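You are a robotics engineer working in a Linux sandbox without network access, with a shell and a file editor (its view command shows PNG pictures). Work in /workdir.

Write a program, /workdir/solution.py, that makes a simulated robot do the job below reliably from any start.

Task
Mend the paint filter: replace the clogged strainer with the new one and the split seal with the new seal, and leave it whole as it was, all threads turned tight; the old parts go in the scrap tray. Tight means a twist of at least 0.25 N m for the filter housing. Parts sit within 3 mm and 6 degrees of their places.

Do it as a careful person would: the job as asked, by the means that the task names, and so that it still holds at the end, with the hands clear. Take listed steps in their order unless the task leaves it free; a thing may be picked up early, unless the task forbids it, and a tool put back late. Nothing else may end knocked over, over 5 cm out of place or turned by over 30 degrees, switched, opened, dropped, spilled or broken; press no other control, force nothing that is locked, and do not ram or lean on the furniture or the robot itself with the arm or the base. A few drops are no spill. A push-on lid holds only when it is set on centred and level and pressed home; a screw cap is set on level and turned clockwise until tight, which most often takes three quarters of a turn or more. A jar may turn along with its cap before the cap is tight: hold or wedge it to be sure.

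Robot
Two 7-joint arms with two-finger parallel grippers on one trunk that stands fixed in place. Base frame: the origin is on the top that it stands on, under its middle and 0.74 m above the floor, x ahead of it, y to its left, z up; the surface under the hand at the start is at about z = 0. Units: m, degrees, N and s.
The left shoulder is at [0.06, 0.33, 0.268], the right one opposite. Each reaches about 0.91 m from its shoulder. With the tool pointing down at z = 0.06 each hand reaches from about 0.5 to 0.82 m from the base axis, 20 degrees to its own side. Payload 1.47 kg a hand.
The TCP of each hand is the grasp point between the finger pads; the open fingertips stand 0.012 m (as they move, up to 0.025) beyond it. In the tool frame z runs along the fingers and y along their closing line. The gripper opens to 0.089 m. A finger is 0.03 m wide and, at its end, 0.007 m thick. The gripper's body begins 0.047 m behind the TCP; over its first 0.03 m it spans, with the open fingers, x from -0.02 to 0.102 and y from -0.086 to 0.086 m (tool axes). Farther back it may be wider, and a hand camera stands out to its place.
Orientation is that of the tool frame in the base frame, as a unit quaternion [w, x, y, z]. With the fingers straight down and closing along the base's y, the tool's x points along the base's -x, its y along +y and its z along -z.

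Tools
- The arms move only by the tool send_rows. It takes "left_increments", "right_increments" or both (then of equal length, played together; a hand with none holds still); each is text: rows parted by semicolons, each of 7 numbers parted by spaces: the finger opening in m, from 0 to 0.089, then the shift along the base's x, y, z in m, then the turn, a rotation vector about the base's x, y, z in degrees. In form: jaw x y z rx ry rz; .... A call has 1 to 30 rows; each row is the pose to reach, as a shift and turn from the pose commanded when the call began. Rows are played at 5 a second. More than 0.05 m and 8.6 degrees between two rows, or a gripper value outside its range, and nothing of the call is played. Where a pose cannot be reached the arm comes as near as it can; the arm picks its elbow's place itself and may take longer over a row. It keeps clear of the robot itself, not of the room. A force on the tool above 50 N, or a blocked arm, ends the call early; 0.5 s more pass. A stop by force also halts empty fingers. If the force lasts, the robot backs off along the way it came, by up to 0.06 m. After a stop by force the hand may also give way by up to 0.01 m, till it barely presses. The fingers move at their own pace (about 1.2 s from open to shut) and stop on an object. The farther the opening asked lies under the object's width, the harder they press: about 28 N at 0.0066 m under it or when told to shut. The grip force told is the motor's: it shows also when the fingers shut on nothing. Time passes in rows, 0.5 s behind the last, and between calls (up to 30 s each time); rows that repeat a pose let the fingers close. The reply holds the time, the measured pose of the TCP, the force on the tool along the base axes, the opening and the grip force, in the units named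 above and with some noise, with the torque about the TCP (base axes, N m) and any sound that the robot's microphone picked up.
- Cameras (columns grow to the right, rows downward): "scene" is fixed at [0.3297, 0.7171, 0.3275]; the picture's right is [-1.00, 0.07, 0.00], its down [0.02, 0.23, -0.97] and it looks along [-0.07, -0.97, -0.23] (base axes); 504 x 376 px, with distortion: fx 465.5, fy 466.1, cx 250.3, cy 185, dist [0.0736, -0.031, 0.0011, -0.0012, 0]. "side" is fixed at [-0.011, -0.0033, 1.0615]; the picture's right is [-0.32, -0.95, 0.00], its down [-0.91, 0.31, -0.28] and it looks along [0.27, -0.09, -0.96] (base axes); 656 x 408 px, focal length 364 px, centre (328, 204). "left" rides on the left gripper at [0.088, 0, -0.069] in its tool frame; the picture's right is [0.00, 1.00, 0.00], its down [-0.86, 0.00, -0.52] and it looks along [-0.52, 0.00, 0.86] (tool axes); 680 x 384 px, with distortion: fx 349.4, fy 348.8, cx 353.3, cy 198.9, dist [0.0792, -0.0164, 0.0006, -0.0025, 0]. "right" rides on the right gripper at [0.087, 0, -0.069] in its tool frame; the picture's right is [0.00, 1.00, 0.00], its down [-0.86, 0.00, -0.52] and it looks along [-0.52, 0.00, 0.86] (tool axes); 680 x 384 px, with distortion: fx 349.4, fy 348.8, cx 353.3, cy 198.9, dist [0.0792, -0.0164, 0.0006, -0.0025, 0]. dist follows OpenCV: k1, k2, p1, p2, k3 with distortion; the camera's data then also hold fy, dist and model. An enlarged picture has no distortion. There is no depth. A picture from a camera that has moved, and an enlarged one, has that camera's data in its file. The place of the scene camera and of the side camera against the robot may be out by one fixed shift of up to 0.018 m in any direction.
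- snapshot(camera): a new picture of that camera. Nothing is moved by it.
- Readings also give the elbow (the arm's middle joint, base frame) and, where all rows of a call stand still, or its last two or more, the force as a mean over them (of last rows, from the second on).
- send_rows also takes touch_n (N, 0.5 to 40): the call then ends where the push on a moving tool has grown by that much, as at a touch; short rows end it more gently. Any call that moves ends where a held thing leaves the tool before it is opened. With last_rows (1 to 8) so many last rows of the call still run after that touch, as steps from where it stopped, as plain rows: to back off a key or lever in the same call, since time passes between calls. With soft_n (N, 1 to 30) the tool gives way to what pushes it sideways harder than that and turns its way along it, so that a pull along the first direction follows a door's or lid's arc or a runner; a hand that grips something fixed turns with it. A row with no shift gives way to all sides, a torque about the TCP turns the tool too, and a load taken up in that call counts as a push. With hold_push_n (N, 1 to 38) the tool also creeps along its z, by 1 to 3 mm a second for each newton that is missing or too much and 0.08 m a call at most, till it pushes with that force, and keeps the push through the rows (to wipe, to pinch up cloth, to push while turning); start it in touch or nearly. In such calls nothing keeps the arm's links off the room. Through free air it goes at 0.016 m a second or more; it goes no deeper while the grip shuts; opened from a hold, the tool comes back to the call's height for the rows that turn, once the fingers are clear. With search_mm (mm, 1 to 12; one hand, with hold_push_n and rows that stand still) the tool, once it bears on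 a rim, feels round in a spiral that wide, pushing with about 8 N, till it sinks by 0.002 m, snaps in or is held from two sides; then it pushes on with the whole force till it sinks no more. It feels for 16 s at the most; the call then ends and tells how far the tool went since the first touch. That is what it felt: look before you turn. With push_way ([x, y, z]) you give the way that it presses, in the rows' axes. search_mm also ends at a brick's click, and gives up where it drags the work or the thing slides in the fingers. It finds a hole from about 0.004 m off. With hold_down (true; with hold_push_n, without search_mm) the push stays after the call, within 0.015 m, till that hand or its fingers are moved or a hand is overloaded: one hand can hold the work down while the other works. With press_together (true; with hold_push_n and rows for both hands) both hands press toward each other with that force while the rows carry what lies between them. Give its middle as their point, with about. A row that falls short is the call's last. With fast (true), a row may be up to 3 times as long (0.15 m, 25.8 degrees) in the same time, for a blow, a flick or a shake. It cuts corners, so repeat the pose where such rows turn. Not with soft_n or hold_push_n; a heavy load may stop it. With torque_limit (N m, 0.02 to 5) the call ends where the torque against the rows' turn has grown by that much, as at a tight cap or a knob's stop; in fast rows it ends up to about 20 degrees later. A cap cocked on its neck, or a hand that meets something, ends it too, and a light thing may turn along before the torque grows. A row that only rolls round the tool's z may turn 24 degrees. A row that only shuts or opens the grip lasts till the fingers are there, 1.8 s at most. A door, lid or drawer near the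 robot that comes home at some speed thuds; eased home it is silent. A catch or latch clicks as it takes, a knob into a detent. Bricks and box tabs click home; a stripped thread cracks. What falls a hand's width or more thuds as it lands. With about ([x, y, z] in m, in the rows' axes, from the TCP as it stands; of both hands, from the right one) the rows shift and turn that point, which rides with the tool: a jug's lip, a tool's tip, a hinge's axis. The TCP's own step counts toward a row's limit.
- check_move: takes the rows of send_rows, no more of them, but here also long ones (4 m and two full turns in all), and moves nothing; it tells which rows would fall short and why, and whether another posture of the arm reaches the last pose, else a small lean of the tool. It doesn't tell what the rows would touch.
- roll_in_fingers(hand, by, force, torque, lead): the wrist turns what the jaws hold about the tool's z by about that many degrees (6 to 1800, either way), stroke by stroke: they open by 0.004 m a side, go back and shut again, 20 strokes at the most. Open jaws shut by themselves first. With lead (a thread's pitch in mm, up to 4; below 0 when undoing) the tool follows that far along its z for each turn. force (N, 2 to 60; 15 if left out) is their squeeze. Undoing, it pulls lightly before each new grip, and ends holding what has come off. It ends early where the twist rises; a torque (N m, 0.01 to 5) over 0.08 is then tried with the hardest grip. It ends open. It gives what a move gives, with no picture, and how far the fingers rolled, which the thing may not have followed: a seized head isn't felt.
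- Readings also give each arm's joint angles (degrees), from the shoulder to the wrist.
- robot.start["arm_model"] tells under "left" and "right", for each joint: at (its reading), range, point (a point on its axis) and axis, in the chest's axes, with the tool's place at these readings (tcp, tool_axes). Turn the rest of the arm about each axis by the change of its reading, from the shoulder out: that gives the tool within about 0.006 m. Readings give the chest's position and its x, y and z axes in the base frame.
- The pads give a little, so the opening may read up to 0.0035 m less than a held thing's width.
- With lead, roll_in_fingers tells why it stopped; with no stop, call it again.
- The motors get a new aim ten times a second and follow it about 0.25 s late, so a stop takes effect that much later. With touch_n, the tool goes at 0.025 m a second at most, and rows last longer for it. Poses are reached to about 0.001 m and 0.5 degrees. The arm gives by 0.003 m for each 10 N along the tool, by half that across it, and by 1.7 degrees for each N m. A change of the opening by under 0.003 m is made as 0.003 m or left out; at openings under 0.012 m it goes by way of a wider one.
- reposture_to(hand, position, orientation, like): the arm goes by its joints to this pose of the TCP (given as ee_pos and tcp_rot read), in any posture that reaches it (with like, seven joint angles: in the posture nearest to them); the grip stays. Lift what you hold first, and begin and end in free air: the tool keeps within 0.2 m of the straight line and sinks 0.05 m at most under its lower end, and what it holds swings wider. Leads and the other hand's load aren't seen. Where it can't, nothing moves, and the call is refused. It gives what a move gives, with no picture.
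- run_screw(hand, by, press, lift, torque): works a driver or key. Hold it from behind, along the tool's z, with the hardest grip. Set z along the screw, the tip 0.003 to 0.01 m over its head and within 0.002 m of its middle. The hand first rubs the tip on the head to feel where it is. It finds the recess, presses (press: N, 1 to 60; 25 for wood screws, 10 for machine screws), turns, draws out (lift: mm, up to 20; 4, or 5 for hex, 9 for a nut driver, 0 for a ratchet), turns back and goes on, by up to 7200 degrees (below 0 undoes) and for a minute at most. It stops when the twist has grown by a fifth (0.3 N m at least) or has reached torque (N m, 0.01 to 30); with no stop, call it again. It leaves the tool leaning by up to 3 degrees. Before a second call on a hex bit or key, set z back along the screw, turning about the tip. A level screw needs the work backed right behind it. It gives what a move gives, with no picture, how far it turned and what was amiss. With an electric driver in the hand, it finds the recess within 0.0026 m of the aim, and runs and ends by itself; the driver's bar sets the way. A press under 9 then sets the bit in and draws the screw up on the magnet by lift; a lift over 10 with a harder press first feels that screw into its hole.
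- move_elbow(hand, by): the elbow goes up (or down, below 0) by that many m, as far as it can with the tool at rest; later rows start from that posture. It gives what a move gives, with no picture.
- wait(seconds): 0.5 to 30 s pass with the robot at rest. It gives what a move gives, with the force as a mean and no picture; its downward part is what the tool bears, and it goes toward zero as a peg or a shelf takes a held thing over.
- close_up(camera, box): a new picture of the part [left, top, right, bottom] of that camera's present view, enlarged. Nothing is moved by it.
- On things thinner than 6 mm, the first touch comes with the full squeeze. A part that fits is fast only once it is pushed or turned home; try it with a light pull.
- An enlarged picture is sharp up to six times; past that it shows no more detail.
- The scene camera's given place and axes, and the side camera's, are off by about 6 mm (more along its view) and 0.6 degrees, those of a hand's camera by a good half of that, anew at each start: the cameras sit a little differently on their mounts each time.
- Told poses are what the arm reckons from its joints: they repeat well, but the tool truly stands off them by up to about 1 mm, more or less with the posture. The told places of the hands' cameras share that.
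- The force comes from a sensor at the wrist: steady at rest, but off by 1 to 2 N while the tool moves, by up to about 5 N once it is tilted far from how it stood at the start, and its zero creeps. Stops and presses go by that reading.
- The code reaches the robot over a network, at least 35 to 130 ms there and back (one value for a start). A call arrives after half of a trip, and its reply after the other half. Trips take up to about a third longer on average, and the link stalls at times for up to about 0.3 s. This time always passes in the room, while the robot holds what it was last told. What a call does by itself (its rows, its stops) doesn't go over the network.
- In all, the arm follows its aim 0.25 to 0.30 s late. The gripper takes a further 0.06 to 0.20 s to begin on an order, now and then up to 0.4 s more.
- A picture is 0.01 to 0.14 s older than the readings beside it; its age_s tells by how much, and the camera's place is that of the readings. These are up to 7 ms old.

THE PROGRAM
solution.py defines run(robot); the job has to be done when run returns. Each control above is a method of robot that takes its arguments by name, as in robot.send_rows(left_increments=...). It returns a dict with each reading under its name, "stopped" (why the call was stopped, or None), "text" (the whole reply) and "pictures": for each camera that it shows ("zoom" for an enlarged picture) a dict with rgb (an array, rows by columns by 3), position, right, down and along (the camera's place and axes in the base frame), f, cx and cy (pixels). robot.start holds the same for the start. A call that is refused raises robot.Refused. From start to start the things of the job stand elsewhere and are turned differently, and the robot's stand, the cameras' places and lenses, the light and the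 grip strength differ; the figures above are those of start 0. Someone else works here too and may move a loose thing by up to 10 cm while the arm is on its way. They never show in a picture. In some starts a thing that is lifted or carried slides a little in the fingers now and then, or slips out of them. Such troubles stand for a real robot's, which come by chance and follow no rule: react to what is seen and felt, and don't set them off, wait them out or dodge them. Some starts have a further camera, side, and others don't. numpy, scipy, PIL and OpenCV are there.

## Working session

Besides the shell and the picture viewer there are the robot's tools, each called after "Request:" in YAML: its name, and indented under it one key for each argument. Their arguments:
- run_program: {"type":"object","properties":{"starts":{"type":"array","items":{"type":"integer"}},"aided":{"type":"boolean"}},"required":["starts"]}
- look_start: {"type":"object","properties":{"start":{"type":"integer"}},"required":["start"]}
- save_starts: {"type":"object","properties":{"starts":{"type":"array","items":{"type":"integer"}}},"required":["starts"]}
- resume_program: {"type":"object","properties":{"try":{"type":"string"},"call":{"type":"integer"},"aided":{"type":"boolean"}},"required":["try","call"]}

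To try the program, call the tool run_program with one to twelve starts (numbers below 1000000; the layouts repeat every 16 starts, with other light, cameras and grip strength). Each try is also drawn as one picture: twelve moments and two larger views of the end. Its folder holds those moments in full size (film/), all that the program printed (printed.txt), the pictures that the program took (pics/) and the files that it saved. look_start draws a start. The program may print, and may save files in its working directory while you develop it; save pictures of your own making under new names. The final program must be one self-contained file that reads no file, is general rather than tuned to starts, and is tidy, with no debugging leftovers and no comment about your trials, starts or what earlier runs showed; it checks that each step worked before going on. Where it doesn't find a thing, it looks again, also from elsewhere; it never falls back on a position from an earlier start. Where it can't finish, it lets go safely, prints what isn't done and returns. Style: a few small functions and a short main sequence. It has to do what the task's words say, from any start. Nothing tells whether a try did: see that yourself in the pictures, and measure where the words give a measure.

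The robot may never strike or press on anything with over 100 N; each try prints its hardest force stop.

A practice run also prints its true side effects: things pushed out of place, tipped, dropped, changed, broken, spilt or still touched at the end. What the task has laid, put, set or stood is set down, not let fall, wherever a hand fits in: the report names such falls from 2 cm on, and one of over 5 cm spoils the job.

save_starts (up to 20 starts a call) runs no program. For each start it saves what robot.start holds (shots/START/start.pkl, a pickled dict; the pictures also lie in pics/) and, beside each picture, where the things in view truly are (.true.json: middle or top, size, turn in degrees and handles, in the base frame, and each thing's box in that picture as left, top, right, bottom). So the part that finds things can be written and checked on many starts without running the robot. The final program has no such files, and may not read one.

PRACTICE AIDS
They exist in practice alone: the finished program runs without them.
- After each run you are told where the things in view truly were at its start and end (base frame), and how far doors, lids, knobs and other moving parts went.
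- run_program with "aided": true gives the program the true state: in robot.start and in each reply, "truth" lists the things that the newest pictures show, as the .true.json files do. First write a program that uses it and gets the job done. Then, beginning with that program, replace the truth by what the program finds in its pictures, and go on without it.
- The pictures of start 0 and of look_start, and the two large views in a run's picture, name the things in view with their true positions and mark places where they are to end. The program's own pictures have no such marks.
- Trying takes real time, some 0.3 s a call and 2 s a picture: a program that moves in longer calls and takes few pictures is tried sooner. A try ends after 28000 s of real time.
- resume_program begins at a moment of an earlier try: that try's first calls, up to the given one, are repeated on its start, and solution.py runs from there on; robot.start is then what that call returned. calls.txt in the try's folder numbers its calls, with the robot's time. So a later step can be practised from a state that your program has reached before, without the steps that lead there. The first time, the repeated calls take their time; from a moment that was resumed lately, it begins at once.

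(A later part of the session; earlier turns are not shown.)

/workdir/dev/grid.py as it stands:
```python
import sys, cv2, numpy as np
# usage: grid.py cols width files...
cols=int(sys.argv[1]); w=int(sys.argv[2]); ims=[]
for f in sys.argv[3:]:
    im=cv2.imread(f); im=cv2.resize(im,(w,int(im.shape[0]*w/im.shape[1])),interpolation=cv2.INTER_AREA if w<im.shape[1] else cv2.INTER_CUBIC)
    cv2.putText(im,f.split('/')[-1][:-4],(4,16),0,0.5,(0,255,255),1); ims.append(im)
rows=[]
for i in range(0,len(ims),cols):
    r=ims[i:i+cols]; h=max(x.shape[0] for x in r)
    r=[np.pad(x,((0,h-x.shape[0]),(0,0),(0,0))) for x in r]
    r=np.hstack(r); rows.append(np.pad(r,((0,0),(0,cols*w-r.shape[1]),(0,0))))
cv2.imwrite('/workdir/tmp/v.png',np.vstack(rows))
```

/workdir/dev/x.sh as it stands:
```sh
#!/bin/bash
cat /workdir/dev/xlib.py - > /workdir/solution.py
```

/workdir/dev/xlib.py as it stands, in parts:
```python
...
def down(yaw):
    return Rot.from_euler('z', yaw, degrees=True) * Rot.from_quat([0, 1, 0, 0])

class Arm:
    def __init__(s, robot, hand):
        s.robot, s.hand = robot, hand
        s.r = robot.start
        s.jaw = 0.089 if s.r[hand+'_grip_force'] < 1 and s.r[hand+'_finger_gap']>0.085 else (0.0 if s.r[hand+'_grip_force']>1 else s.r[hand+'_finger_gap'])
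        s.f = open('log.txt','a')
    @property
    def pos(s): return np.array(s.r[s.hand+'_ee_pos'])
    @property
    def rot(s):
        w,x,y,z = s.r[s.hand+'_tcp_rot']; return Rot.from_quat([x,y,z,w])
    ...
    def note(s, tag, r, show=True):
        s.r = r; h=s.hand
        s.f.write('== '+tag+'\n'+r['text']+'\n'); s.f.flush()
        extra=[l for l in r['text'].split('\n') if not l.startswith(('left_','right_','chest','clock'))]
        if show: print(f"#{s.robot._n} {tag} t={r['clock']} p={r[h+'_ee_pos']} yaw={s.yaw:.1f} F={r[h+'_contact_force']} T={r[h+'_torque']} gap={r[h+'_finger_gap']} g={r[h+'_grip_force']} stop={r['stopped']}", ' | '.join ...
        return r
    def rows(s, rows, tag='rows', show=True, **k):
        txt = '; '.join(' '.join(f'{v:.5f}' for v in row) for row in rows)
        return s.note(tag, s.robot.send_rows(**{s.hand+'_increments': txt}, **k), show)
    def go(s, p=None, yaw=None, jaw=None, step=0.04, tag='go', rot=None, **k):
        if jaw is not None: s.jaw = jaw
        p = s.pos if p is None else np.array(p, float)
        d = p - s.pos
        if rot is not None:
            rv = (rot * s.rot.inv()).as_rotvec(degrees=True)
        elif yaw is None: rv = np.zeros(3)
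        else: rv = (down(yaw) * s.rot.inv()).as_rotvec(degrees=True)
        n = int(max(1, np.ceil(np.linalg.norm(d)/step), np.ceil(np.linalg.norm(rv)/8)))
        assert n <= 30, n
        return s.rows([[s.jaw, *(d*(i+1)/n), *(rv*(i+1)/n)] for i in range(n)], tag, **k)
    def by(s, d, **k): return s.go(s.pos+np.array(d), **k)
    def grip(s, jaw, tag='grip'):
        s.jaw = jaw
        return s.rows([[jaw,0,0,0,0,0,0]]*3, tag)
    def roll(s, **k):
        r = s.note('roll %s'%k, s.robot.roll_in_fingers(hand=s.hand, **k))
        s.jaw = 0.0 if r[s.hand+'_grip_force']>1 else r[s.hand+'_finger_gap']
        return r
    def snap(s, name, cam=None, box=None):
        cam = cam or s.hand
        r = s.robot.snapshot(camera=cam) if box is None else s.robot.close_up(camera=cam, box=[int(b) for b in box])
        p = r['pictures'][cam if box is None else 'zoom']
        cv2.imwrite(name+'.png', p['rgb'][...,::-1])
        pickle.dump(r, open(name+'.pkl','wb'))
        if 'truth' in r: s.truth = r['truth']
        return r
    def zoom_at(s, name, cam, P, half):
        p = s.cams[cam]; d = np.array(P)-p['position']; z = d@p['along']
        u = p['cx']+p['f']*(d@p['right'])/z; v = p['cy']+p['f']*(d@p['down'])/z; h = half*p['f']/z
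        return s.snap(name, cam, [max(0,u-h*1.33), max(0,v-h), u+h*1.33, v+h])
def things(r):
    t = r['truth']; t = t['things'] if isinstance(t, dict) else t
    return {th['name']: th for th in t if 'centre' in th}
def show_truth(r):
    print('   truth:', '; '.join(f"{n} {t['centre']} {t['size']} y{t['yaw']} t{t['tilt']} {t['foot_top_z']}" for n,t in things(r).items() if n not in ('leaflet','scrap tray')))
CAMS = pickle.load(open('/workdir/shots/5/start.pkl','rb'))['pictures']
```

View /workdir/tmp/v.png

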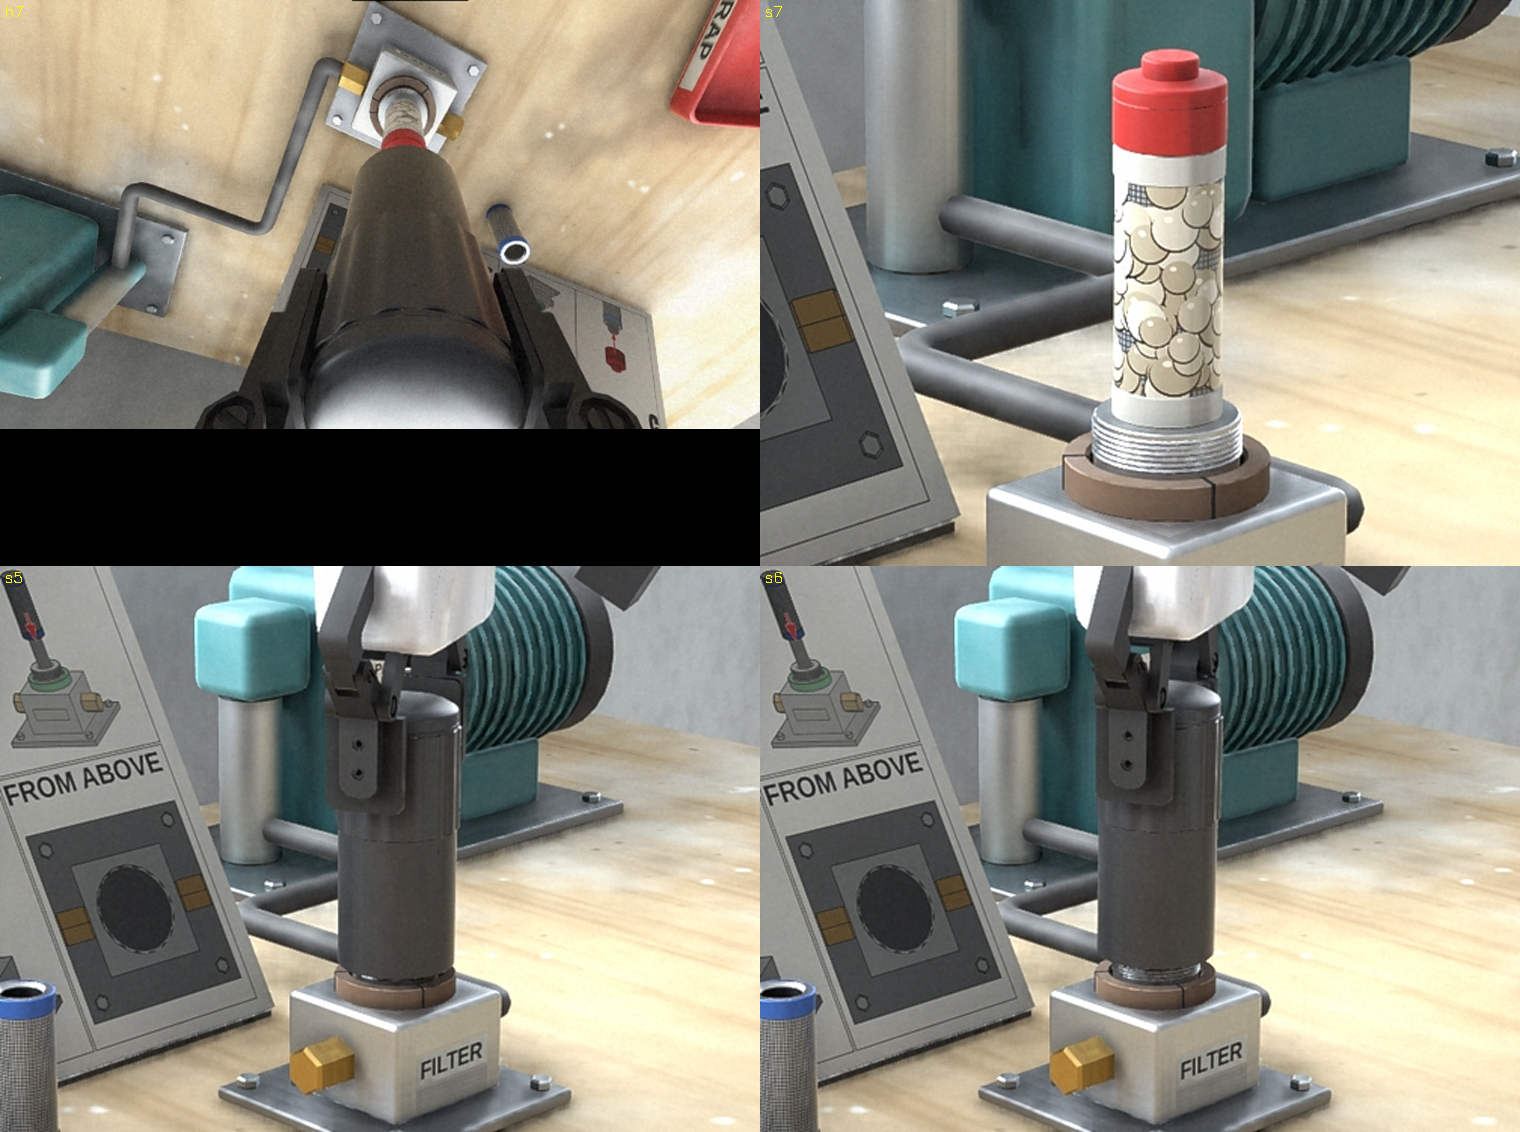

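```bash
cd /workdir; python3 - <<'E'
s=open('dev/xlib.py').read()
s=s.replace("""        s.f = open('log.txt','a')
""","""        s.f = open('log.txt','a')
        s.cp, s.cr = s.pos, s.rot
""")
s=s.replace("""        return s.note(tag, s.robot.send_rows(**{s.hand+'_increments': txt}, **k), show)
""","""        r = s.note(tag, s.robot.send_rows(**{s.hand+'_increments': txt}, **k), show)
        if r['stopped'] or 'hold_push_n' in k or 'soft_n' in k: s.cp, s.cr = s.pos, s.rot
        else: s.cp = s.cp+np.array(rows[-1][1:4]); s.cr = Rot.from_rotvec(rows[-1][4:7],degrees=True)*s.cr
        return r
    def sync(s):
        s.note('wait', s.robot.wait(seconds=0.5)); s.cp, s.cr = s.pos, s.rot
""")
s=s.replace("p = s.pos if p is None","p = s.cp if p is None").replace("d = p - s.pos","d = p - s.cp").replace("s.rot.inv()","s.cr.inv()").replace("s.go(s.pos+np","s.go(s.cp+np")
s=s.replace("""        s.jaw = 0.0 if r[s.hand+'_grip_force']>1 else r[s.hand+'_finger_gap']
""","""        s.jaw = 0.0 if r[s.hand+'_grip_force']>1 else r[s.hand+'_finger_gap']
        s.cp, s.cr = s.pos, s.rot
""")
open('dev/xlib.py','w').write(s)
E
dev/x.sh <<'E'
def run(robot):
    a = Arm(robot,'left'); a.cams = CAMS
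    c = np.array([0.375,0.092])
    a.sync()
    a.go([0.27,0.03,0.2967], 10)
    a.go([0.27,0.03,0.11], 10)
    a.by([0,0,-0.03], step=0.002, touch_n=5)
    a.sync()
    a.grip(0.07)
    a.by([0,0,0.15])
    a.go([*c,0.22], 10, jaw=0.06)
    show_truth(a.snap('h1'))
    a.go([*c,0.160], 10)
    a.grip(0.0)
    a.zoom_at('s1','scene',[*c,0.13],0.06)
    a.by([0,0,0.002], step=0.001, touch_n=10)
    a.sync()
    a.by([0,0,0.002], step=0.001, touch_n=10)
    a.sync()
    a.by([0,0,0.004], step=0.001, touch_n=10)
    a.sync()
    show_truth(a.zoom_at('s2','scene',[*c,0.13],0.06))
E
```

```text
(no output)
```

Request:
resume_program:
  try: "004_start5"
  call: 25
  aided: true

```text
start 5: the program ran to its end; ended at 264 s after 19 calls; force stops 1, the hardest at 50 N; side effects: none; picture: runs/005_start5/film.png
truly, at the start (base frame, m): new seal middle [0.282, 0.211, 0.005], turned -27.0 degrees; new strainer middle [0.528, 0.148, 0.035], turned -92.0 degrees; filter housing middle [0.375, 0.092, 0.117], turned -135.0 degrees; split seal middle [0.375, 0.092, 0.056], turned -135.0 degrees; scrap tray top [0.424, 0.398, 0.004], turned -25.0 degrees; scrap tray middle [0.424, 0.398, 0.018], turned -25.0 degrees
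truly, at the end (base frame, m): new seal middle [0.282, 0.211, 0.005], turned -27.0 degrees; new strainer middle [0.528, 0.148, 0.035], turned -92.0 degrees; filter housing middle [0.375, 0.092, 0.121], turned 53.0 degrees; split seal middle [0.375, 0.092, 0.056], turned -135.0 degrees; scrap tray top [0.424, 0.398, 0.004], turned -25.0 degrees; leaflet middle [0.645, 0.071, 0.133], turned -134.0 degrees; scrap tray middle [0.424, 0.398, 0.018], turned -25.0 degrees
=0.1 stop=None left hand out of reach, approached as far as the arm can: row 1 (row 1: the arm would meet the robot's body; short by 0.013 m and 2.0 degrees) | left joints allow a turn about the tool's z of: [360.0, 0.0] | stops so far: 1, the hardest at 50 N []
   truth: new seal [0.282, 0.211, 0.005] [0.052, 0.052, 0.009] y-27.0 t0 [0.0, 0.009]; new strainer [0.528, 0.148, 0.035] [0.026, 0.026, 0.07] y-92.0 t0 [0.0, 0.07]; filter housing [0.375, 0.092, 0.121] [0.05, 0.05, 0.114] y53.0 t0 [0.064, 0.178]; split seal [0.375, 0.092, 0.056] [0.052, 0.052, 0.009] y-135.0 t0 [0.051, 0.06]
#11 go t=253.6 p=[0.3304, 0.0658, 0.2236] yaw=-0.0 F=[0.0, -0.1, -0.4] T=[0.01, 0.0, -0.01] gap=0.06 g=0.0 stop=None left joints allow a turn about the tool's z of: [360.0, 0.0] | stops so far: 1, the hardest at 50 N []
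#12 grip t=255.6 p=[0.3303, 0.0658, 0.2234] yaw=-0.0 F=[0.0, -0.2, -0.2] T=[0.03, 0.0, -0.01] gap=0.0 g=16.1 stop=None left joints allow a turn about the tool's z of: [360.0, 0.0] | stops so far: 1, the hardest at 50 N []
#14 go t=257.0 p=[0.3303, 0.0658, 0.2254] yaw=-0.0 F=[0.1, 0.0, -0.3] T=[-0.01, 0.01, -0.01] gap=0.0 g=16.1 stop=None left joints allow a turn about the tool's z of: [360.0, 0.0] | stops so far: 1, the hardest at 50 N []
#15 wait t=258.1 p=[0.3302, 0.0658, 0.2254] yaw=-0.0 F=[0.1, 0.0, -0.3] T=[0.0, 0.01, -0.01] gap=0.0 g=16.7 stop=None stops so far: 1, the hardest at 50 N []
#16 go t=259.4 p=[0.3303, 0.0659, 0.2274] yaw=-0.0 F=[0.2, -0.2, -0.3] T=[0.03, 0.03, -0.01] gap=0.0 g=16.7 stop=None left joints allow a turn about the tool's z of: [360.0, 0.0] | stops so far: 1, the hardest at 50 N []
#17 wait t=260.6 p=[0.3303, 0.0659, 0.2274] yaw=-0.0 F=[0.2, -0.3, -0.2] T=[0.04, 0.04, -0.01] gap=0.0 g=15.8 stop=None stops so far: 1, the hardest at 50 N []
#18 go t=262.2 p=[0.3303, 0.0658, 0.2313] yaw=-0.0 F=[0.1, -0.4, 0.0] T=[0.06, 0.01, -0.02] gap=0.0 g=16.9 stop=None left joints allow a turn about the tool's z of: [360.0, 0.0] | stops so far: 1, the hardest at 50 N []
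#19 wait t=263.3 p=[0.3303, 0.0659, 0.2311] yaw=-0.0 F=[0.0, -0.4, -0.1] T=[0.06, 0.0, -0.01] gap=0.0 g=16.3 stop=None stops so far: 1, the hardest at 50 N []
   truth: new seal [0.282, 0.211, 0.005] [0.052, 0.052, 0.009] y-27.0 t0 [0.0, 0.009]; new strainer [0.528, 0.148, 0.035] [0.026, 0.026, 0.07] y-92.0 t0 [0.0, 0.07]; filter housing [0.375, 0.092, 0.121] [0.05, 0.05, 0.114] y53.0 t0 [0.064, 0.178]; split seal [0.375, 0.092, 0.056] [0.052, 0.052, 0.009] y-135.0 t0 [0.051, 0.06]
```

```bash
cd /workdir/runs/005_start5; head -9 printed.txt | cut -c1-600; grep "left_joint" log.txt | head -10
```

```text
#2 wait t=241.9 p=[0.3744, 0.0926, 0.1881] yaw=-19.4 F=[2.5, -6.4, -4.0] T=[0.01, -0.02, 0.03] gap=0.0496 g=27.8 stop=None  []
#3 go t=242.9 p=[0.3696, 0.0939, 0.1907] yaw=-16.2 F=[1.4, -0.5, -2.8] T=[-0.01, 0.07, -0.05] gap=0.0496 g=27.6 stop=stopped in row 2 (left hand): the force on the tool passed its limit at 50 N (the readings are from after the stop); the commanded pose is now the measured one left joints allow a turn about the tool's z of: [360.0, -20.0] | stops so far: 1, the hardest at 50 N | stopped in row 2 (left hand): the force on the tool passed its limit at 50 N (the readings are from after the stop); the commanded pose is now the measured one []
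#4 go t=244.0 p=[0.3182, 0.0597, 0.1493] yaw=-2.5 F=[0.2, -0.7, -0.3] T=[0.09, 0.03, -0.01] gap=0.0372 g=0.6 stop=stopped in row 4 (left hand): the held thing left the tool; the commanded pose is now the measured one left hand out of reach, approached as far as the arm can: row 3 (row 3: the arm would meet the robot's body; short by 0.033 m and 6.0 degrees) | left joints allow a turn about the tool's z of: [360.0, 0.0] | stops so far: 1, the hardest at 50 N | stopped in row 4 (left hand): the held thing left the tool; the commanded pose is now the measured one []
#5 go t=245.9 p=[0.3184, 0.0591, 0.1502] yaw=-2.5 F=[0.1, -0.4, -0.4] T=[0.06, 0.01, -0.01] gap=0.0 g=22.0 stop=None left hand out of reach, approached as far as the arm can: row 2 (row 2: the arm would meet the robot's body; short by 0.004 m and 0.0 degrees) | left joints allow a turn about the tool's z of: [360.0, 0.0] | stops so far: 1, the hardest at 50 N []
#6 wait t=247.0 p=[0.3182, 0.0592, 0.1501] yaw=-2.5 F=[0.2, -0.5, -0.4] T=[0.07, 0.02, -0.01] gap=0.0 g=22.2 stop=None stops so far: 1, the hardest at 50 N []
#7 grip t=249.2 p=[0.3183, 0.0592, 0.15] yaw=-2.5 F=[0.2, -0.4, -0.5] T=[0.06, 0.03, -0.01] gap=0.07 g=0.1 stop=None left joints allow a turn about the tool's z of: [360.0, 0.0] | stops so far: 1, the hardest at 50 N []
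#8 go t=250.9 p=[0.3186, 0.0593, 0.3003] yaw=-2.5 F=[0.0, -0.2, -0.4] T=[0.03, -0.01, -0.01] gap=0.07 g=0.0 stop=None left joints allow a turn about the tool's z of: [360.0, 0.0] | stops so far: 1, the hardest at 50 N []
#9 go t=252.3 p=[0.3305, 0.066, 0.2838] yaw=-0.0 F=[-0.1, -0.2, -0.2] T=[0.03, -0.02, -0.01] gap=0.06 g=0.1 stop=None left hand out of reach, approached as far as the arm can: row 1 (row 1: the arm would meet the robot's body; short by 0.013 m and 2.0 degrees) | left joints allow a turn about the tool's z of: [360.0, 0.0] | stops so far: 1, the hardest at 50 N []
   truth: new seal [0.282, 0.211, 0.005] [0.052, 0.052, 0.009] y-27.0 t0 [0.0, 0.009]; new strainer [0.528, 0.148, 0.035] [0.026, 0.026, 0.07] y-92.0 t0 [0.0, 0.07]; filter housing [0.375, 0.092, 0.121] [0.05, 0.05, 0.114] y53.0 t0 [0.064, 0.178]; split seal [0.375, 0.092, 0.056] [0.052, 0.052, 0.009] y-135.0 t0 [0.051, 0.06]
left_joint angles: [-38.6, -36.1, 67.4, 134.6, 37.3, 65.6, 167.5]
left_joint angles: [-38.6, -40.6, 67.0, 135.3, 40.0, 67.5, 169.1]
left_joint angles: [-41.7, -69.8, 72.5, 138.0, 63.4, 85.2, 175.6]
left_joint angles: [-42.2, -70.6, 72.4, 137.7, 63.8, 86.1, 175.3]
left_joint angles: [-42.2, -70.5, 72.4, 137.7, 63.8, 86.1, 175.3]
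left_joint angles: [-42.2, -70.5, 72.4, 137.7, 63.8, 86.1, 175.3]
left_joint angles: [-49.2, -68.4, 54.5, 120.3, 51.8, 105.5, 175.3]
left_joint angles: [-51.5, -70.1, 56.2, 122.0, 53.7, 104.5, 175.3]
left_joint angles: [-49.2, -73.8, 62.2, 129.6, 59.1, 98.8, 174.5]
left_joint angles: [-49.1, -73.8, 62.2, 129.7, 59.2, 98.8, 174.5]
```

```bash
cd /workdir; python3 - <<'E'
s=open('dev/xlib.py').read()
s=s.replace("def things(r):","""    def post(s, p, yaw):
        q = posture(MODEL[s.hand], np.array(p,float), yaw)
        x,y,z,w = down(yaw).as_quat()
        r = s.note('reposture %s'%np.round(q), s.robot.reposture_to(hand=s.hand, position=[float(v) for v in p], orientation=[w,x,y,z], like=[float(v) for v in q]))
        s.cp, s.cr = np.array(p,float), down(yaw)
        print('   q', r[s.hand+'_joint angles'])
    def q(s): print('   q', s.r[s.hand+'_joint angles'])
def fk(m, q):
    R, t = np.eye(3), np.zeros(3)
    for a, p, at, v in zip(m['axis'], m['point'], m['at'], q):
        a = np.array(a); Ri = Rot.from_rotvec(a/np.linalg.norm(a)*np.radians(v-at)).as_matrix()
        t = t + R@(p - Ri@np.array(p)); R = R@Ri
    return R@np.array(m['tcp'])+t+[0,0,0.268], R@np.array(m['tool_axes']).T
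def posture(m, p, yaw):
    from scipy.optimize import least_squares
    sg = m['axis'][0][2]; b = np.array(m['point'][0]); az = np.degrees(np.arctan2(p[1]-b[1], p[0]-b[0]))
    j7 = -sg*((yaw+180-az+180)%360-180)
    def res(x):
        P,R = fk(m,[x[0],x[1],0,x[2],0,x[3],x[4]])
        return np.r_[P-p, 0.2*(Rot.from_matrix(R)*down(yaw).inv()).as_rotvec()]
    x = least_squares(res,[sg*az,0,90,90,j7]).x
    return np.array([x[0],x[1],0,x[2],0,x[3],x[4]])
def things(r):""")
s+="MODEL = pickle.load(open('/workdir/shots/5/start.pkl','rb'))['arm_model']\n"
s=s.replace("""extra=[l for l in r['text'].split('\\n') if not l.startswith(('left_','right_','chest','clock'))]""","""extra=[l for l in r['text'].split('\\n') if not l.startswith(('left_','right_','chest','clock','stopped','stops so','left joints','right joints'))]""")
s=s.replace(""", ' | '.join(extra), list(r.get('pictures',{})))""",""".replace(' stop=None','').replace('; the commanded pose is now the measured one',''), ' | '.join(extra), r.get(h+'_mean force',''))""")
open('dev/xlib.py','w').write(s)
E
cat > tmp/t.py <<'E'
exec(open('/workdir/dev/xlib.py').read())
np.set_printoptions(precision=3,suppress=True)
for h in ('left','right'):
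    m=MODEL[h]; sy=1 if h=='left' else -1
    for r in (0.15,0.2,0.25,0.3,0.4,0.5,0.6,0.65,0.7,0.72,0.75):
        out=[]
        for z in (0.01,0.15,0.32):
            p=np.array([0.06+r,0.33*sy,z]); q=posture(m,p,180); out.append((np.round(q[[1,3,5]]), round(np.linalg.norm(fk(m,q)[0]-p),3)))
        if h=='left': print(h,r,*[f'{a} {b}' for a,b in out])
E
python3 tmp/t.py
dev/x.sh <<'E'
def run(robot):
    a = Arm(robot,'left'); a.cams = CAMS
    c = np.array([0.375,0.092])
    b = Arm(robot,'right'); b.post([0.25,-0.55,0.35],130)
    Y=143
    a.post([*c,0.33], Y)
    a.go([*c,0.150], Y); a.q()
    a.grip(0.0)
    r=a.roll(by=-1260, lead=-1.5, force=30); a.q()
    show_truth(a.snap('h5'))
    if r['left_grip_force']<1: 
        r=a.roll(by=-1260, lead=-1.5, force=30); a.q()
        show_truth(a.snap('h6'))
    if r['left_grip_force']<1: a.grip(0)
    a.go([*c,a.cp[2]+0.005],Y, step=0.002, touch_n=10)
    a.sync()
    r=a.go([*c,0.29],Y, step=0.01, soft_n=3)
    a.sync()
    if a.pos[2]<0.28: return
    a.go([0.27,0.03,0.29]); a.q()
    a.go([0.27,0.03,0.105])
    a.by([0,0,-0.03], step=0.002, touch_n=5)
    a.sync()
    a.grip(0.07)
    a.by([0,0,0.15])
    a.go([*c,0.22], Y, jaw=0.06)
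    show_truth(a.snap('h1'))
    a.go([*c,0.160])
    a.grip(0.0)
    a.zoom_at('s1','scene',[*c,0.13],0.06)
    a.by([0,0,0.002], step=0.001, touch_n=10)
    a.by([0,0,0.002], step=0.001, touch_n=10)
    a.by([0,0,0.004], step=0.001, touch_n=10)
    show_truth(a.zoom_at('s2','scene',[*c,0.13],0.06))
E
```

```text
left 0.15 [-42. 194.  29.] 0.0 [-78. 178.  80.] 0.0 [-67. 147. 100.] 0.0
left 0.2 [-20. 183.  17.] 0.0 [-58. 172.  65.] 0.0 [-56. 144.  93.] 0.0
left 0.25 [ -9. 173.  16.] 0.0 [-41. 165.  56.] 0.0 [-46. 139.  86.] 0.0
left 0.3 [ -1. 164.  17.] 0.0 [-28. 157.  51.] 0.0 [-35. 133.  82.] 0.0
left 0.4 [ 13. 144.  23.] 0.0 [ -7. 139.  49.] 0.0 [-15. 118.  78.] 0.0
left 0.5 [ 26. 122.  32.] 0.0 [ 11. 117.  52.] 0.0 [ 4. 97. 79.] 0.0
left 0.6 [41. 95. 43.] 0.0 [29. 91. 60.] 0.0 [27. 66. 87.] 0.0
left 0.65 [51. 79. 51.] 0.0 [40. 73. 67.] 0.0 [ 48.  31. 101.] 0.0
left 0.7 [64. 55. 62.] 0.0 [56. 45. 79.] 0.0 [54. 23. 97.] 0.016
left 0.72 [73. 37. 70.] 0.0 [69. 23. 87.] 0.003 [55. 23. 94.] 0.023
left 0.75 [81. 23. 72.] 0.01 [69. 23. 83.] 0.014 [56. 23. 89.] 0.033
```

Request:
run_program:
  starts: [5]
  aided: true

```text
start 5: the program ran to its end; ended at 143 s after 27 calls; force stops 0; side effects: pf keeper is still touched; picture: runs/006_start5/film.png
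truly, at the start (base frame, m): new seal middle [0.282, 0.211, 0.005], turned -27.0 degrees; new strainer middle [0.528, 0.148, 0.035], turned -92.0 degrees; filter housing middle [0.375, 0.092, 0.117], turned -135.0 degrees; split seal middle [0.375, 0.092, 0.056], turned -135.0 degrees; scrap tray top [0.424, 0.398, 0.004], turned -25.0 degrees; scrap tray middle [0.424, 0.398, 0.018], turned -25.0 degrees
truly, at the end (base frame, m): filter core middle [0.375, 0.092, 0.104], turned -135.0 degrees; new seal middle [0.282, 0.211, 0.005], turned -27.0 degrees; new strainer middle [0.528, 0.148, 0.035], turned -92.0 degrees; filter retainer middle [0.375, 0.092, 0.16], turned -135.0 degrees; filter housing middle [0.27, 0.03, 0.057], turned -141.0 degrees; clogged strainer middle [0.375, 0.092, 0.106], turned -135.0 degrees; split seal middle [0.375, 0.092, 0.056], turned -135.0 degrees; scrap tray top [0.424, 0.398, 0.004], turned -25.0 degrees; leaflet middle [0.645, 0.071, 0.133], turned -134.0 degrees; scrap tray middle [0.424, 0.398, 0.018], turned -25.0 degrees
3.0 F=[-0.2, 0.1, -2.6] T=[-0.02, -0.03, -0.01] gap=0.0484 g=27.2  
#16 go t=129.2 p=[0.2697, 0.0307, 0.089] yaw=143.0 F=[0.0, -0.1, -2.6] T=[0.01, -0.01, 0.0] gap=0.0484 g=27.1 stop=stopped in row 10 (left hand): the force on the tool changed by as much as was asked; the commanded pose now lies on the row's line, as far along as the tool got  
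#17 wait t=130.3 p=[0.2698, 0.0305, 0.0892] yaw=143.0 F=[0.0, -0.1, -2.8] T=[0.01, -0.01, 0.0] gap=0.0484 g=26.9  [-0.02, -0.11, -2.85]
#18 grip t=132.0 p=[0.2698, 0.0305, 0.0891] yaw=143.0 F=[0.2, -0.1, -0.4] T=[0.01, 0.02, -0.01] gap=0.07 g=0.1  [0.06, -0.13, -0.86]
#19 go t=133.4 p=[0.2698, 0.0304, 0.2386] yaw=143.0 F=[0.1, 0.0, -0.2] T=[0.0, 0.01, -0.01] gap=0.07 g=0.1  
#20 go t=134.9 p=[0.3751, 0.0919, 0.2194] yaw=143.0 F=[0.2, -0.3, 0.0] T=[0.04, 0.03, -0.01] gap=0.06 g=0.0  
   truth: new seal [0.282, 0.211, 0.005] [0.052, 0.052, 0.009] y-27.0 t0 [0.0, 0.009]; new strainer [0.528, 0.148, 0.035] [0.026, 0.026, 0.07] y-92.0 t0 [0.0, 0.07]; filter retainer [0.375, 0.092, 0.152] [0.028, 0.028, 0.022] y-135.0 t0 [0.141, 0.163]; filter housing [0.27, 0.03, 0.057] [0.05, 0.05, 0.114] y-141.0 t0 [0.0, 0.114]; clogged strainer [0.375, 0.092, 0.106] [0.026, 0.026, 0.07] y-135.0 t0 [0.071, 0.141]; split seal [0.375, 0.092, 0.056] [0.052, 0.052, 0.009] y-135.0 t0 [0.051, 0.06]
#22 go t=136.1 p=[0.3755, 0.0919, 0.1596] yaw=143.0 F=[0.1, -0.2, -0.1] T=[0.03, 0.0, -0.01] gap=0.06 g=0.0  
#23 grip t=138.2 p=[0.3748, 0.0915, 0.1596] yaw=143.0 F=[0.1, 0.1, 0.2] T=[0.0, 0.0, -0.01] gap=0.0276 g=27.6  [0.06, 0.12, 0.05]
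#25 go t=139.6 p=[0.3748, 0.0917, 0.1618] yaw=143.0 F=[0.0, 0.1, -0.3] T=[-0.01, -0.02, -0.01] gap=0.0276 g=27.8  
#26 go t=140.9 p=[0.3749, 0.0918, 0.1636] yaw=143.0 F=[0.1, 0.0, -0.3] T=[-0.01, 0.0, -0.01] gap=0.0276 g=28.0  
#27 go t=142.5 p=[0.3748, 0.0919, 0.1673] yaw=143.0 F=[-0.1, -0.1, -0.2] T=[0.0, -0.02, -0.01] gap=0.0276 g=27.9  
   truth: filter core [0.375, 0.092, 0.104] [0.016, 0.016, 0.095] y-135.0 t0 [0.056, 0.151]; new seal [0.282, 0.211, 0.005] [0.052, 0.052, 0.009] y-27.0 t0 [0.0, 0.009]; new strainer [0.528, 0.148, 0.035] [0.026, 0.026, 0.07] y-92.0 t0 [0.0, 0.07]; filter retainer [0.375, 0.092, 0.16] [0.028, 0.028, 0.022] y-135.0 t0 [0.149, 0.171]; filter housing [0.27, 0.03, 0.057] [0.05, 0.05, 0.114] y-141.0 t0 [0.0, 0.114]; clogged strainer [0.375, 0.092, 0.106] [0.026, 0.026, 0.07] y-135.0 t0 [0.071, 0.141]; split seal [0.375, 0.092, 0.056] [0.052, 0.052, 0.009] y-135.0 t0 [0.051, 0.06]
```

```bash
cd /workdir/runs/006_start5; head -20 printed.txt | cut -c1-330; cat calls.txt | tail -5; python3 ../../dev/grid.py 3 560 h1.png s1.png s2.png
```

```text
#2 reposture [-49. -36.   0. 129.   0.  87.   1.] t=3.4 p=[0.2499, -0.5504, 0.3497] yaw=129.8 F=[-0.5, 0.0, -0.1] T=[-0.01, -0.07, 0.0] gap=0.0888 g=0.1  
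   q [-49.7, -36.2, 0.2, 128.9, 0.2, 87.3, 0.7]
#3 reposture [ 37. -16.   0. 117.   0.  79.   0.] t=7.1 p=[0.3748, 0.092, 0.3294] yaw=142.9 F=[0.1, 0.0, 0.0] T=[0.0, 0.01, 0.0] gap=0.0888 g=0.0  
   q [36.2, -16.5, 0.8, 117.2, 0.2, 79.1, -0.2]
#4 go t=8.9 p=[0.3746, 0.0927, 0.1495] yaw=143.0 F=[0.2, -0.1, -0.1] T=[0.01, 0.03, 0.0] gap=0.0888 g=0.0  
   q [35.1, -8.2, 1.9, 139.7, 0.3, 48.4, -0.2]
#5 grip t=11.0 p=[0.3746, 0.0924, 0.1495] yaw=143.1 F=[-0.2, -0.2, 0.0] T=[0.29, -0.27, 0.19] gap=0.0496 g=27.3  [0.27, 0.23, 0.23]
#6 roll {'by': -1260, 'lead': -1.5, 'force': 30} t=79.5 p=[0.3745, 0.0926, 0.1529] yaw=-66.4 F=[-0.2, -0.3, -0.4] T=[0.03, -0.03, -0.01] gap=0.074 g=0.0 fingers rolled: -870.0 | strokes: 6 [-0.16, -0.22, -0.46]
   q [12.5, -9.0, 24.3, 139.0, 4.8, 49.8, 146.9]
   truth: new seal [0.282, 0.211, 0.005] [0.052, 0.052, 0.009] y-27.0 t0 [0.0, 0.009]; new strainer [0.528, 0.148, 0.035] [0.026, 0.026, 0.07] y-92.0 t0 [0.0, 0.07]; filter housing [0.375, 0.092, 0.121] [0.05, 0.05, 0.114] y10.0 t0 [0.064, 0.178]; split seal [0.375, 0.092, 0.056] [0.052, 0.052, 0.009] y-135.0 t0 [0.051, 0.06]
#8 roll {'by': -1260, 'lead': -1.5, 'force': 30} t=112.8 p=[0.3743, 0.0922, 0.1577] yaw=-56.7 F=[0.0, -0.1, -2.8] T=[0.01, 0.0, -0.01] gap=0.0484 g=27.8 stop=it has come off its thread and is still held fingers rolled: -370.0 | strokes: 3 
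   q [9.3, -9.9, 27.5, 138.8, 5.5, 50.5, 156.1]
   truth: new seal [0.282, 0.211, 0.005] [0.052, 0.052, 0.009] y-27.0 t0 [0.0, 0.009]; new strainer [0.528, 0.148, 0.035] [0.026, 0.026, 0.07] y-92.0 t0 [0.0, 0.07]; filter housing [0.374, 0.092, 0.126] [0.05, 0.05, 0.114] y19.0 t0 [0.069, 0.183]; split seal [0.375, 0.092, 0.056] [0.052, 0.052, 0.009] y-135.0 t0 [0.051, 0.06]
#10 go t=117.8 p=[0.3755, 0.0923, 0.1629] yaw=142.9 F=[0.2, 0.1, -2.9] T=[-0.01, 0.02, -0.01] gap=0.0484 g=27.9  
#11 wait t=118.9 p=[0.3751, 0.092, 0.1625] yaw=143.2 F=[0.3, 0.1, -2.9] T=[-0.02, 0.04, -0.01] gap=0.0484 g=27.6  [0.23, 0.02, -2.89]
#12 go t=122.2 p=[0.3754, 0.092, 0.2915] yaw=143.2 F=[0.0, -0.3, -3.2] T=[0.04, 0.0, -0.01] gap=0.0484 g=27.3  
#13 wait t=123.3 p=[0.3752, 0.0918, 0.291] yaw=143.2 F=[0.0, -0.4, -3.0] T=[0.06, -0.01, -0.01] gap=0.0484 g=27.7  [-0.01, -0.34, -3.0]
#14 go t=124.8 p=[0.2693, 0.03, 0.2897] yaw=143.2 F=[0.2, 0.1, -2.9] T=[-0.02, 0.02, -0.01] gap=0.0484 g=27.4  
   q [29.1, -23.9, 21.8, 128.2, 8.8, 74.3, 9.9]
#15 go t=126.5 p=[0.2698, 0.0299, 0.1054] yaw=143.0 F=[-0.2, 0.1, -2.6] T=[-0.02, -0.03, -0.01] gap=0.0484 g=27.2  
23 138.3 s close_up
24 139.6 s send_rows
25 140.9 s send_rows
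26 142.5 s send_rows
27 142.7 s close_up
```

View /workdir/tmp/v.png

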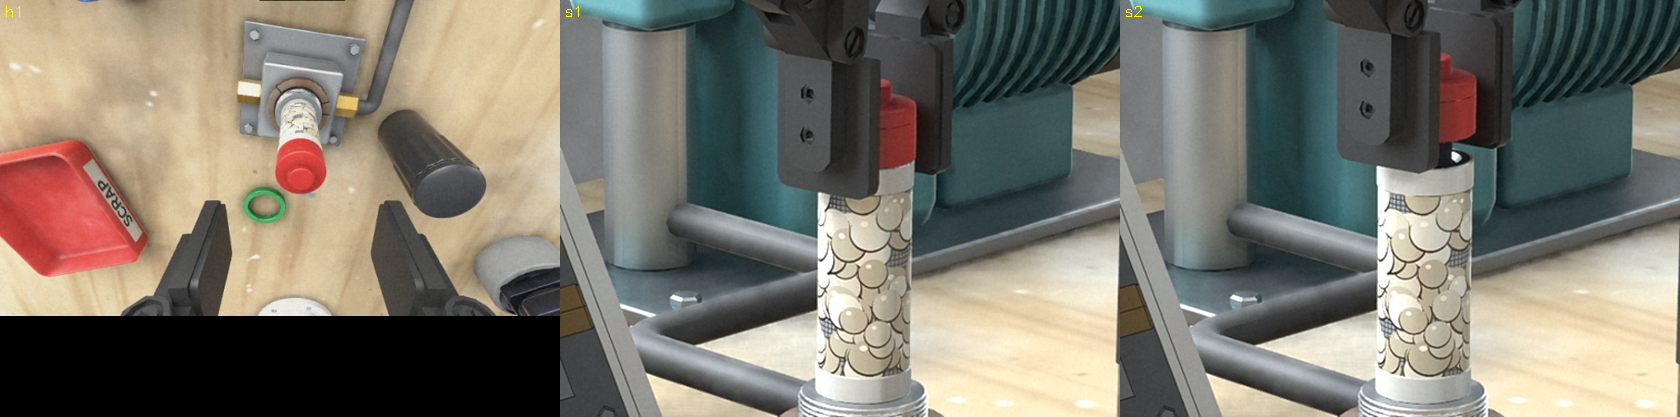

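```bash
cd /workdir; dev/x.sh <<'E'
def run(robot):
    a = Arm(robot,'left'); a.cams = CAMS
    c = np.array([0.375,0.092]); Y=143
    a.sync()
    assert abs(a.pos[2]-0.167)<0.003 and a.r['left_grip_force']>10
    a.by([0,0,0.02], step=0.01)
    a.zoom_at('s1','scene',[*c,0.15],0.035)
    a.go([0.40,0.25,0.19]); a.go([0.40,0.25,0.04])
    a.go([0.40,0.25,0.02], step=0.002, touch_n=3)
    a.grip(0.06); a.by([0,0,0.17])
    a.go([*c,0.21]); a.snap('h1')
    a.go([*c,0.135]); a.grip(0)
    a.by([0,0,0.02], step=0.004, touch_n=6)
    a.by([0,0,0.075], step=0.006, touch_n=6)
    show_truth(a.zoom_at('s2','scene',[*c,0.11],0.065))
    a.go([0.40,0.40,0.23]); a.go([0.40,0.40,0.08])
    a.go([0.40,0.40,0.06], step=0.002, touch_n=3)
    a.grip(0.06); a.by([0,0,0.15])
    a.go([*c,0.21], jaw=0.089); a.snap('h2')
    a.go([*c,0.115], jaw=0.066)
    a.go([*c,0.075], step=0.002, touch_n=3)
    show_truth(a.zoom_at('s3','scene',[*c,0.12],0.08))
    a.go([*c,0.15], jaw=0.04); a.grip(0)
    a.by([0,0,0.004], step=0.001, touch_n=6)
    show_truth(a.zoom_at('s4','scene',[*c,0.12],0.08))
    a.by([0,0,-0.004], step=0.001, touch_n=6)
    a.grip(0.04); a.by([0,0,0.06])
    s=[0.282,0.211]
    a.go([*s,0.2], jaw=0.07); a.go([*s,0.06]); a.snap('h3'); a.go([*s,0.0245])
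    for g in (0.054,0.051,0.048,0.045,0.0):
        a.grip(g, 'grip %s'%g)
    show_truth(a.snap('h4'))
    a.grip(0.07); a.by([0,0,0.15])
E
```

```text
(no output)
```

Request:
resume_program:
  try: "006_start5"
  call: 27
  aided: true

```text
start 5: the program ran to its end; ended at 206 s after 44 calls; force stops 0; side effects: none; picture: runs/007_start5/film.png
truly, at the start (base frame, m): new seal middle [0.282, 0.211, 0.005], turned -27.0 degrees; new strainer middle [0.528, 0.148, 0.035], turned -92.0 degrees; filter housing middle [0.375, 0.092, 0.117], turned -135.0 degrees; split seal middle [0.375, 0.092, 0.056], turned -135.0 degrees; scrap tray top [0.424, 0.398, 0.004], turned -25.0 degrees; scrap tray middle [0.424, 0.398, 0.018], turned -25.0 degrees
truly, at the end (base frame, m): filter core middle [0.375, 0.092, 0.104], turned -135.0 degrees; new seal middle [0.282, 0.211, 0.005], turned -26.0 degrees; new strainer middle [0.528, 0.148, 0.035], turned -92.0 degrees; filter retainer middle [0.398, 0.255, 0.011], turned -137.0 degrees; filter housing middle [0.27, 0.03, 0.057], turned -141.0 degrees; clogged strainer middle [0.401, 0.399, 0.039], turned -142.0 degrees; split seal middle [0.375, 0.092, 0.056], turned -135.0 degrees; scrap tray top [0.424, 0.398, 0.004], turned -25.0 degrees; scrap tray middle [0.424, 0.398, 0.018], turned -25.0 degrees; leaflet middle [0.645, 0.071, 0.133], turned -134.0 degrees
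.148, 0.035] [0.026, 0.026, 0.07] y-92.0 t0 [0.0, 0.07]; filter retainer [0.398, 0.255, 0.011] [0.028, 0.028, 0.022] y-137.0 t0 [0.0, 0.022]; filter housing [0.27, 0.03, 0.057] [0.05, 0.05, 0.114] y-141.0 t0 [0.0, 0.114]; clogged strainer [0.401, 0.399, 0.039] [0.026, 0.026, 0.07] y-142.0 t0 [0.004, 0.074]; split seal [0.375, 0.092, 0.056] [0.052, 0.052, 0.009] y-135.0 t0 [0.051, 0.06]
#31 go t=188.6 p=[0.3741, 0.0924, 0.1497] yaw=143.0 F=[0.1, -0.3, -0.3] T=[0.04, 0.0, 0.0] gap=0.0156 g=28.1  
#32 grip t=190.5 p=[0.3741, 0.0923, 0.1496] yaw=143.0 F=[0.1, -0.3, -0.2] T=[0.04, 0.01, 0.0] gap=0.0396 g=0.1  [0.13, -0.32, -0.26]
#33 go t=191.6 p=[0.3745, 0.0923, 0.2104] yaw=143.0 F=[0.1, -0.5, 0.0] T=[0.07, 0.0, -0.02] gap=0.0396 g=0.1  
#34 go t=193.1 p=[0.2811, 0.2113, 0.1994] yaw=143.0 F=[0.3, -0.3, -0.4] T=[0.04, 0.05, 0.0] gap=0.0696 g=0.0  
#35 go t=194.6 p=[0.2807, 0.2114, 0.0593] yaw=143.0 F=[0.0, 0.0, -0.2] T=[0.0, 0.0, 0.0] gap=0.0696 g=0.1  
#37 go t=195.6 p=[0.2815, 0.2106, 0.0243] yaw=143.0 F=[0.4, -0.2, -0.3] T=[0.02, 0.06, -0.01] gap=0.0696 g=0.1  
#38 grip 0.054 t=197.2 p=[0.2812, 0.2106, 0.0242] yaw=143.0 F=[0.2, 0.0, -0.2] T=[0.0, 0.03, -0.01] gap=0.0536 g=0.0  [0.2, -0.03, -0.12]
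#39 grip 0.051 t=198.5 p=[0.2813, 0.2106, 0.0242] yaw=143.0 F=[0.2, -0.1, -0.1] T=[0.0, 0.02, -0.01] gap=0.0512 g=0.8  [0.19, -0.05, -0.05]
#40 grip 0.048 t=200.1 p=[0.2813, 0.2106, 0.0243] yaw=143.0 F=[0.2, 0.0, 0.3] T=[-0.01, 0.03, 0.0] gap=0.0512 g=15.9  [0.19, -0.03, 0.26]
#41 grip 0.045 t=201.3 p=[0.2813, 0.2106, 0.0243] yaw=143.0 F=[0.3, 0.0, 0.2] T=[-0.01, 0.03, 0.0] gap=0.0512 g=15.7  [0.23, -0.03, 0.35]
#42 grip 0.0 t=202.6 p=[0.2813, 0.2106, 0.0244] yaw=143.0 F=[0.3, 0.0, 0.1] T=[0.01, 0.03, -0.01] gap=0.0512 g=27.1  [0.22, -0.03, 0.26]
   truth: filter core [0.375, 0.092, 0.104] [0.016, 0.016, 0.095] y-135.0 t0 [0.056, 0.151]; new seal [0.282, 0.211, 0.005] [0.052, 0.052, 0.009] y-26.0 t0 [0.0, 0.009]; new strainer [0.528, 0.148, 0.035] [0.026, 0.026, 0.07] y-92.0 t0 [0.0, 0.07]; filter retainer [0.398, 0.255, 0.011] [0.028, 0.028, 0.022] y-137.0 t0 [0.0, 0.022]; filter housing [0.27, 0.03, 0.057] [0.05, 0.05, 0.114] y-141.0 t0 [0.0, 0.114]; split seal [0.375, 0.092, 0.056] [0.052, 0.052, 0.009] y-135.0 t0 [0.051, 0.06]
#44 grip t=204.4 p=[0.2813, 0.2106, 0.0243] yaw=143.0 F=[0.2, 0.0, -0.1] T=[0.0, 0.03, 0.0] gap=0.07 g=0.1  [0.21, -0.05, -0.02]
#45 go t=205.9 p=[0.2812, 0.2117, 0.1742] yaw=143.0 F=[0.2, -0.4, 0.2] T=[0.06, 0.03, -0.01] gap=0.07 g=0.1
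```

```bash
cd /workdir/runs/007_start5; head -30 printed.txt | sed -e 's/new seal.*\(filter core\)/\1/' -e 's/the force on the tool changed.*got/TOUCH/' -e 's/; new seal.*//' | cut -c1-170; python3 ../../dev/grid.py 3 560 s1.png s2.png s3.png s4.png h2.png h4.png; tail -18 calls.txt | head -3
```

```text
#2 wait t=143.8 p=[0.3747, 0.0919, 0.1673] yaw=143.0 F=[-0.1, -0.2, -0.3] T=[0.02, -0.02, -0.01] gap=0.0276 g=27.7  [-0.09, -0.1, -0.27]
#3 go t=144.9 p=[0.3753, 0.0916, 0.1877] yaw=143.0 F=[-0.1, -0.3, -0.2] T=[0.04, -0.01, -0.01] gap=0.0276 g=27.6  
#5 go t=146.7 p=[0.4007, 0.2498, 0.1902] yaw=143.0 F=[-0.1, -0.1, -0.6] T=[0.02, -0.01, 0.0] gap=0.0276 g=27.5  
#6 go t=148.3 p=[0.3998, 0.2503, 0.04] yaw=143.0 F=[0.1, 0.0, -0.3] T=[-0.01, 0.02, -0.01] gap=0.0276 g=27.5  
#7 go t=151.1 p=[0.4009, 0.2501, 0.025] yaw=143.0 F=[0.1, -0.3, 0.1] T=[0.04, 0.0, 0.0] gap=0.0276 g=27.8 stop=stopped in row 11 (left hand): TOUCH  
#8 grip t=153.0 p=[0.4008, 0.2501, 0.025] yaw=143.0 F=[0.0, -0.2, -0.3] T=[0.03, -0.01, -0.01] gap=0.0604 g=0.1  [-0.02, -0.24, -0.25]
#9 go t=154.6 p=[0.3999, 0.2504, 0.1958] yaw=143.0 F=[0.4, -0.1, 0.0] T=[0.01, 0.05, -0.01] gap=0.0604 g=0.0  
#10 go t=156.5 p=[0.3744, 0.0911, 0.2098] yaw=143.0 F=[-0.1, -0.2, -0.4] T=[0.02, -0.01, -0.01] gap=0.0604 g=0.1  
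#12 go t=157.7 p=[0.3745, 0.0914, 0.135] yaw=143.0 F=[-0.1, -0.3, -0.3] T=[0.03, -0.01, -0.01] gap=0.0604 g=0.0  
#13 grip t=159.8 p=[0.3743, 0.0916, 0.1348] yaw=143.0 F=[0.1, -0.1, -0.1] T=[0.04, -0.01, -0.01] gap=0.026 g=27.9  [-0.05, -0.2, -0.14]
#14 go t=161.4 p=[0.3745, 0.0918, 0.1548] yaw=143.0 F=[0.0, -0.3, -0.6] T=[0.04, 0.0, -0.01] gap=0.026 g=27.8  
#15 go t=165.1 p=[0.3744, 0.0918, 0.2301] yaw=143.0 F=[-0.2, -0.3, -0.8] T=[0.05, -0.04, -0.01] gap=0.0256 g=28.0  
   truth: filter core [0.375, 0.092, 0.104] [0.016, 0.016, 0.095] y-135.0 t0 [0.056, 0.151]
#17 go t=167.7 p=[0.3995, 0.4, 0.2303] yaw=143.0 F=[-0.1, -0.2, -0.5] T=[0.03, -0.02, 0.0] gap=0.0256 g=27.9  
#18 go t=169.1 p=[0.3993, 0.4003, 0.0803] yaw=143.0 F=[-0.3, 0.1, -0.6] T=[-0.01, -0.04, -0.01] gap=0.0256 g=27.6  
#19 go t=171.2 p=[0.3998, 0.3998, 0.0707] yaw=143.0 F=[0.1, -0.3, -0.2] T=[0.04, -0.03, -0.01] gap=0.0256 g=27.7 stop=stopped in row 7 (left hand): TOUCH  
#20 grip t=173.0 p=[0.3998, 0.3998, 0.0707] yaw=143.0 F=[-0.1, -0.3, -0.4] T=[0.05, -0.02, -0.01] gap=0.0596 g=0.1  [-0.06, -0.25, -0.39]
#21 go t=174.5 p=[0.3989, 0.3991, 0.2209] yaw=143.0 F=[0.1, -0.4, -0.4] T=[0.06, 0.01, -0.01] gap=0.0596 g=0.2  
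#22 go t=177.6 p=[0.3748, 0.0923, 0.2098] yaw=143.0 F=[0.2, 0.0, -0.1] T=[0.0, 0.03, -0.01] gap=0.0888 g=0.1  
#24 go t=179.8 p=[0.3747, 0.0922, 0.115] yaw=143.0 F=[0.0, 0.0, -0.4] T=[0.0, 0.0, -0.01] gap=0.0656 g=0.0  
#25 go t=182.0 p=[0.3756, 0.0916, 0.1043] yaw=143.0 F=[-0.1, -0.1, 0.2] T=[0.01, -0.01, -0.01] gap=0.0656 g=0.1 stop=stopped in row 8 (left hand): TOUCH  
   truth: filter core [0.375, 0.092, 0.104] [0.016, 0.016, 0.095] y-135.0 t0 [0.056, 0.151]
#27 go t=183.2 p=[0.3736, 0.0924, 0.1495] yaw=143.0 F=[-0.1, -0.1, -0.2] T=[0.01, -0.02, -0.01] gap=0.0396 g=0.0  
#28 grip t=185.1 p=[0.3739, 0.0923, 0.1496] yaw=143.0 F=[-0.1, -0.1, -0.1] T=[0.01, -0.02, -0.01] gap=0.0156 g=27.6  [-0.08, -0.16, -0.23]
#29 go t=186.8 p=[0.3741, 0.0925, 0.154] yaw=143.0 F=[0.2, -0.3, -0.4] T=[0.04, 0.02, -0.01] gap=0.0156 g=27.9  
   truth: filter core [0.375, 0.092, 0.108] [0.016, 0.016, 0.095] y-135.0 t0 [0.06, 0.155]
#31 go t=188.6 p=[0.3741, 0.0924, 0.1497] yaw=143.0 F=[0.1, -0.3, -0.3] T=[0.04, 0.0, 0.0] gap=0.0156 g=28.1  
#32 grip t=190.5 p=[0.3741, 0.0923, 0.1496] yaw=143.0 F=[0.1, -0.3, -0.2] T=[0.04, 0.01, 0.0] gap=0.0396 g=0.1  [0.13, -0.32, -0.26]
#33 go t=191.6 p=[0.3745, 0.0923, 0.2104] yaw=143.0 F=[0.1, -0.5, 0.0] T=[0.07, 0.0, -0.02] gap=0.0396 g=0.1  
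#34 go t=193.1 p=[0.2811, 0.2113, 0.1994] yaw=143.0 F=[0.3, -0.3, -0.4] T=[0.04, 0.05, 0.0] gap=0.0696 g=0.0  
54 185.1 s send_rows
55 186.8 s send_rows
56 186.9 s close_up
```

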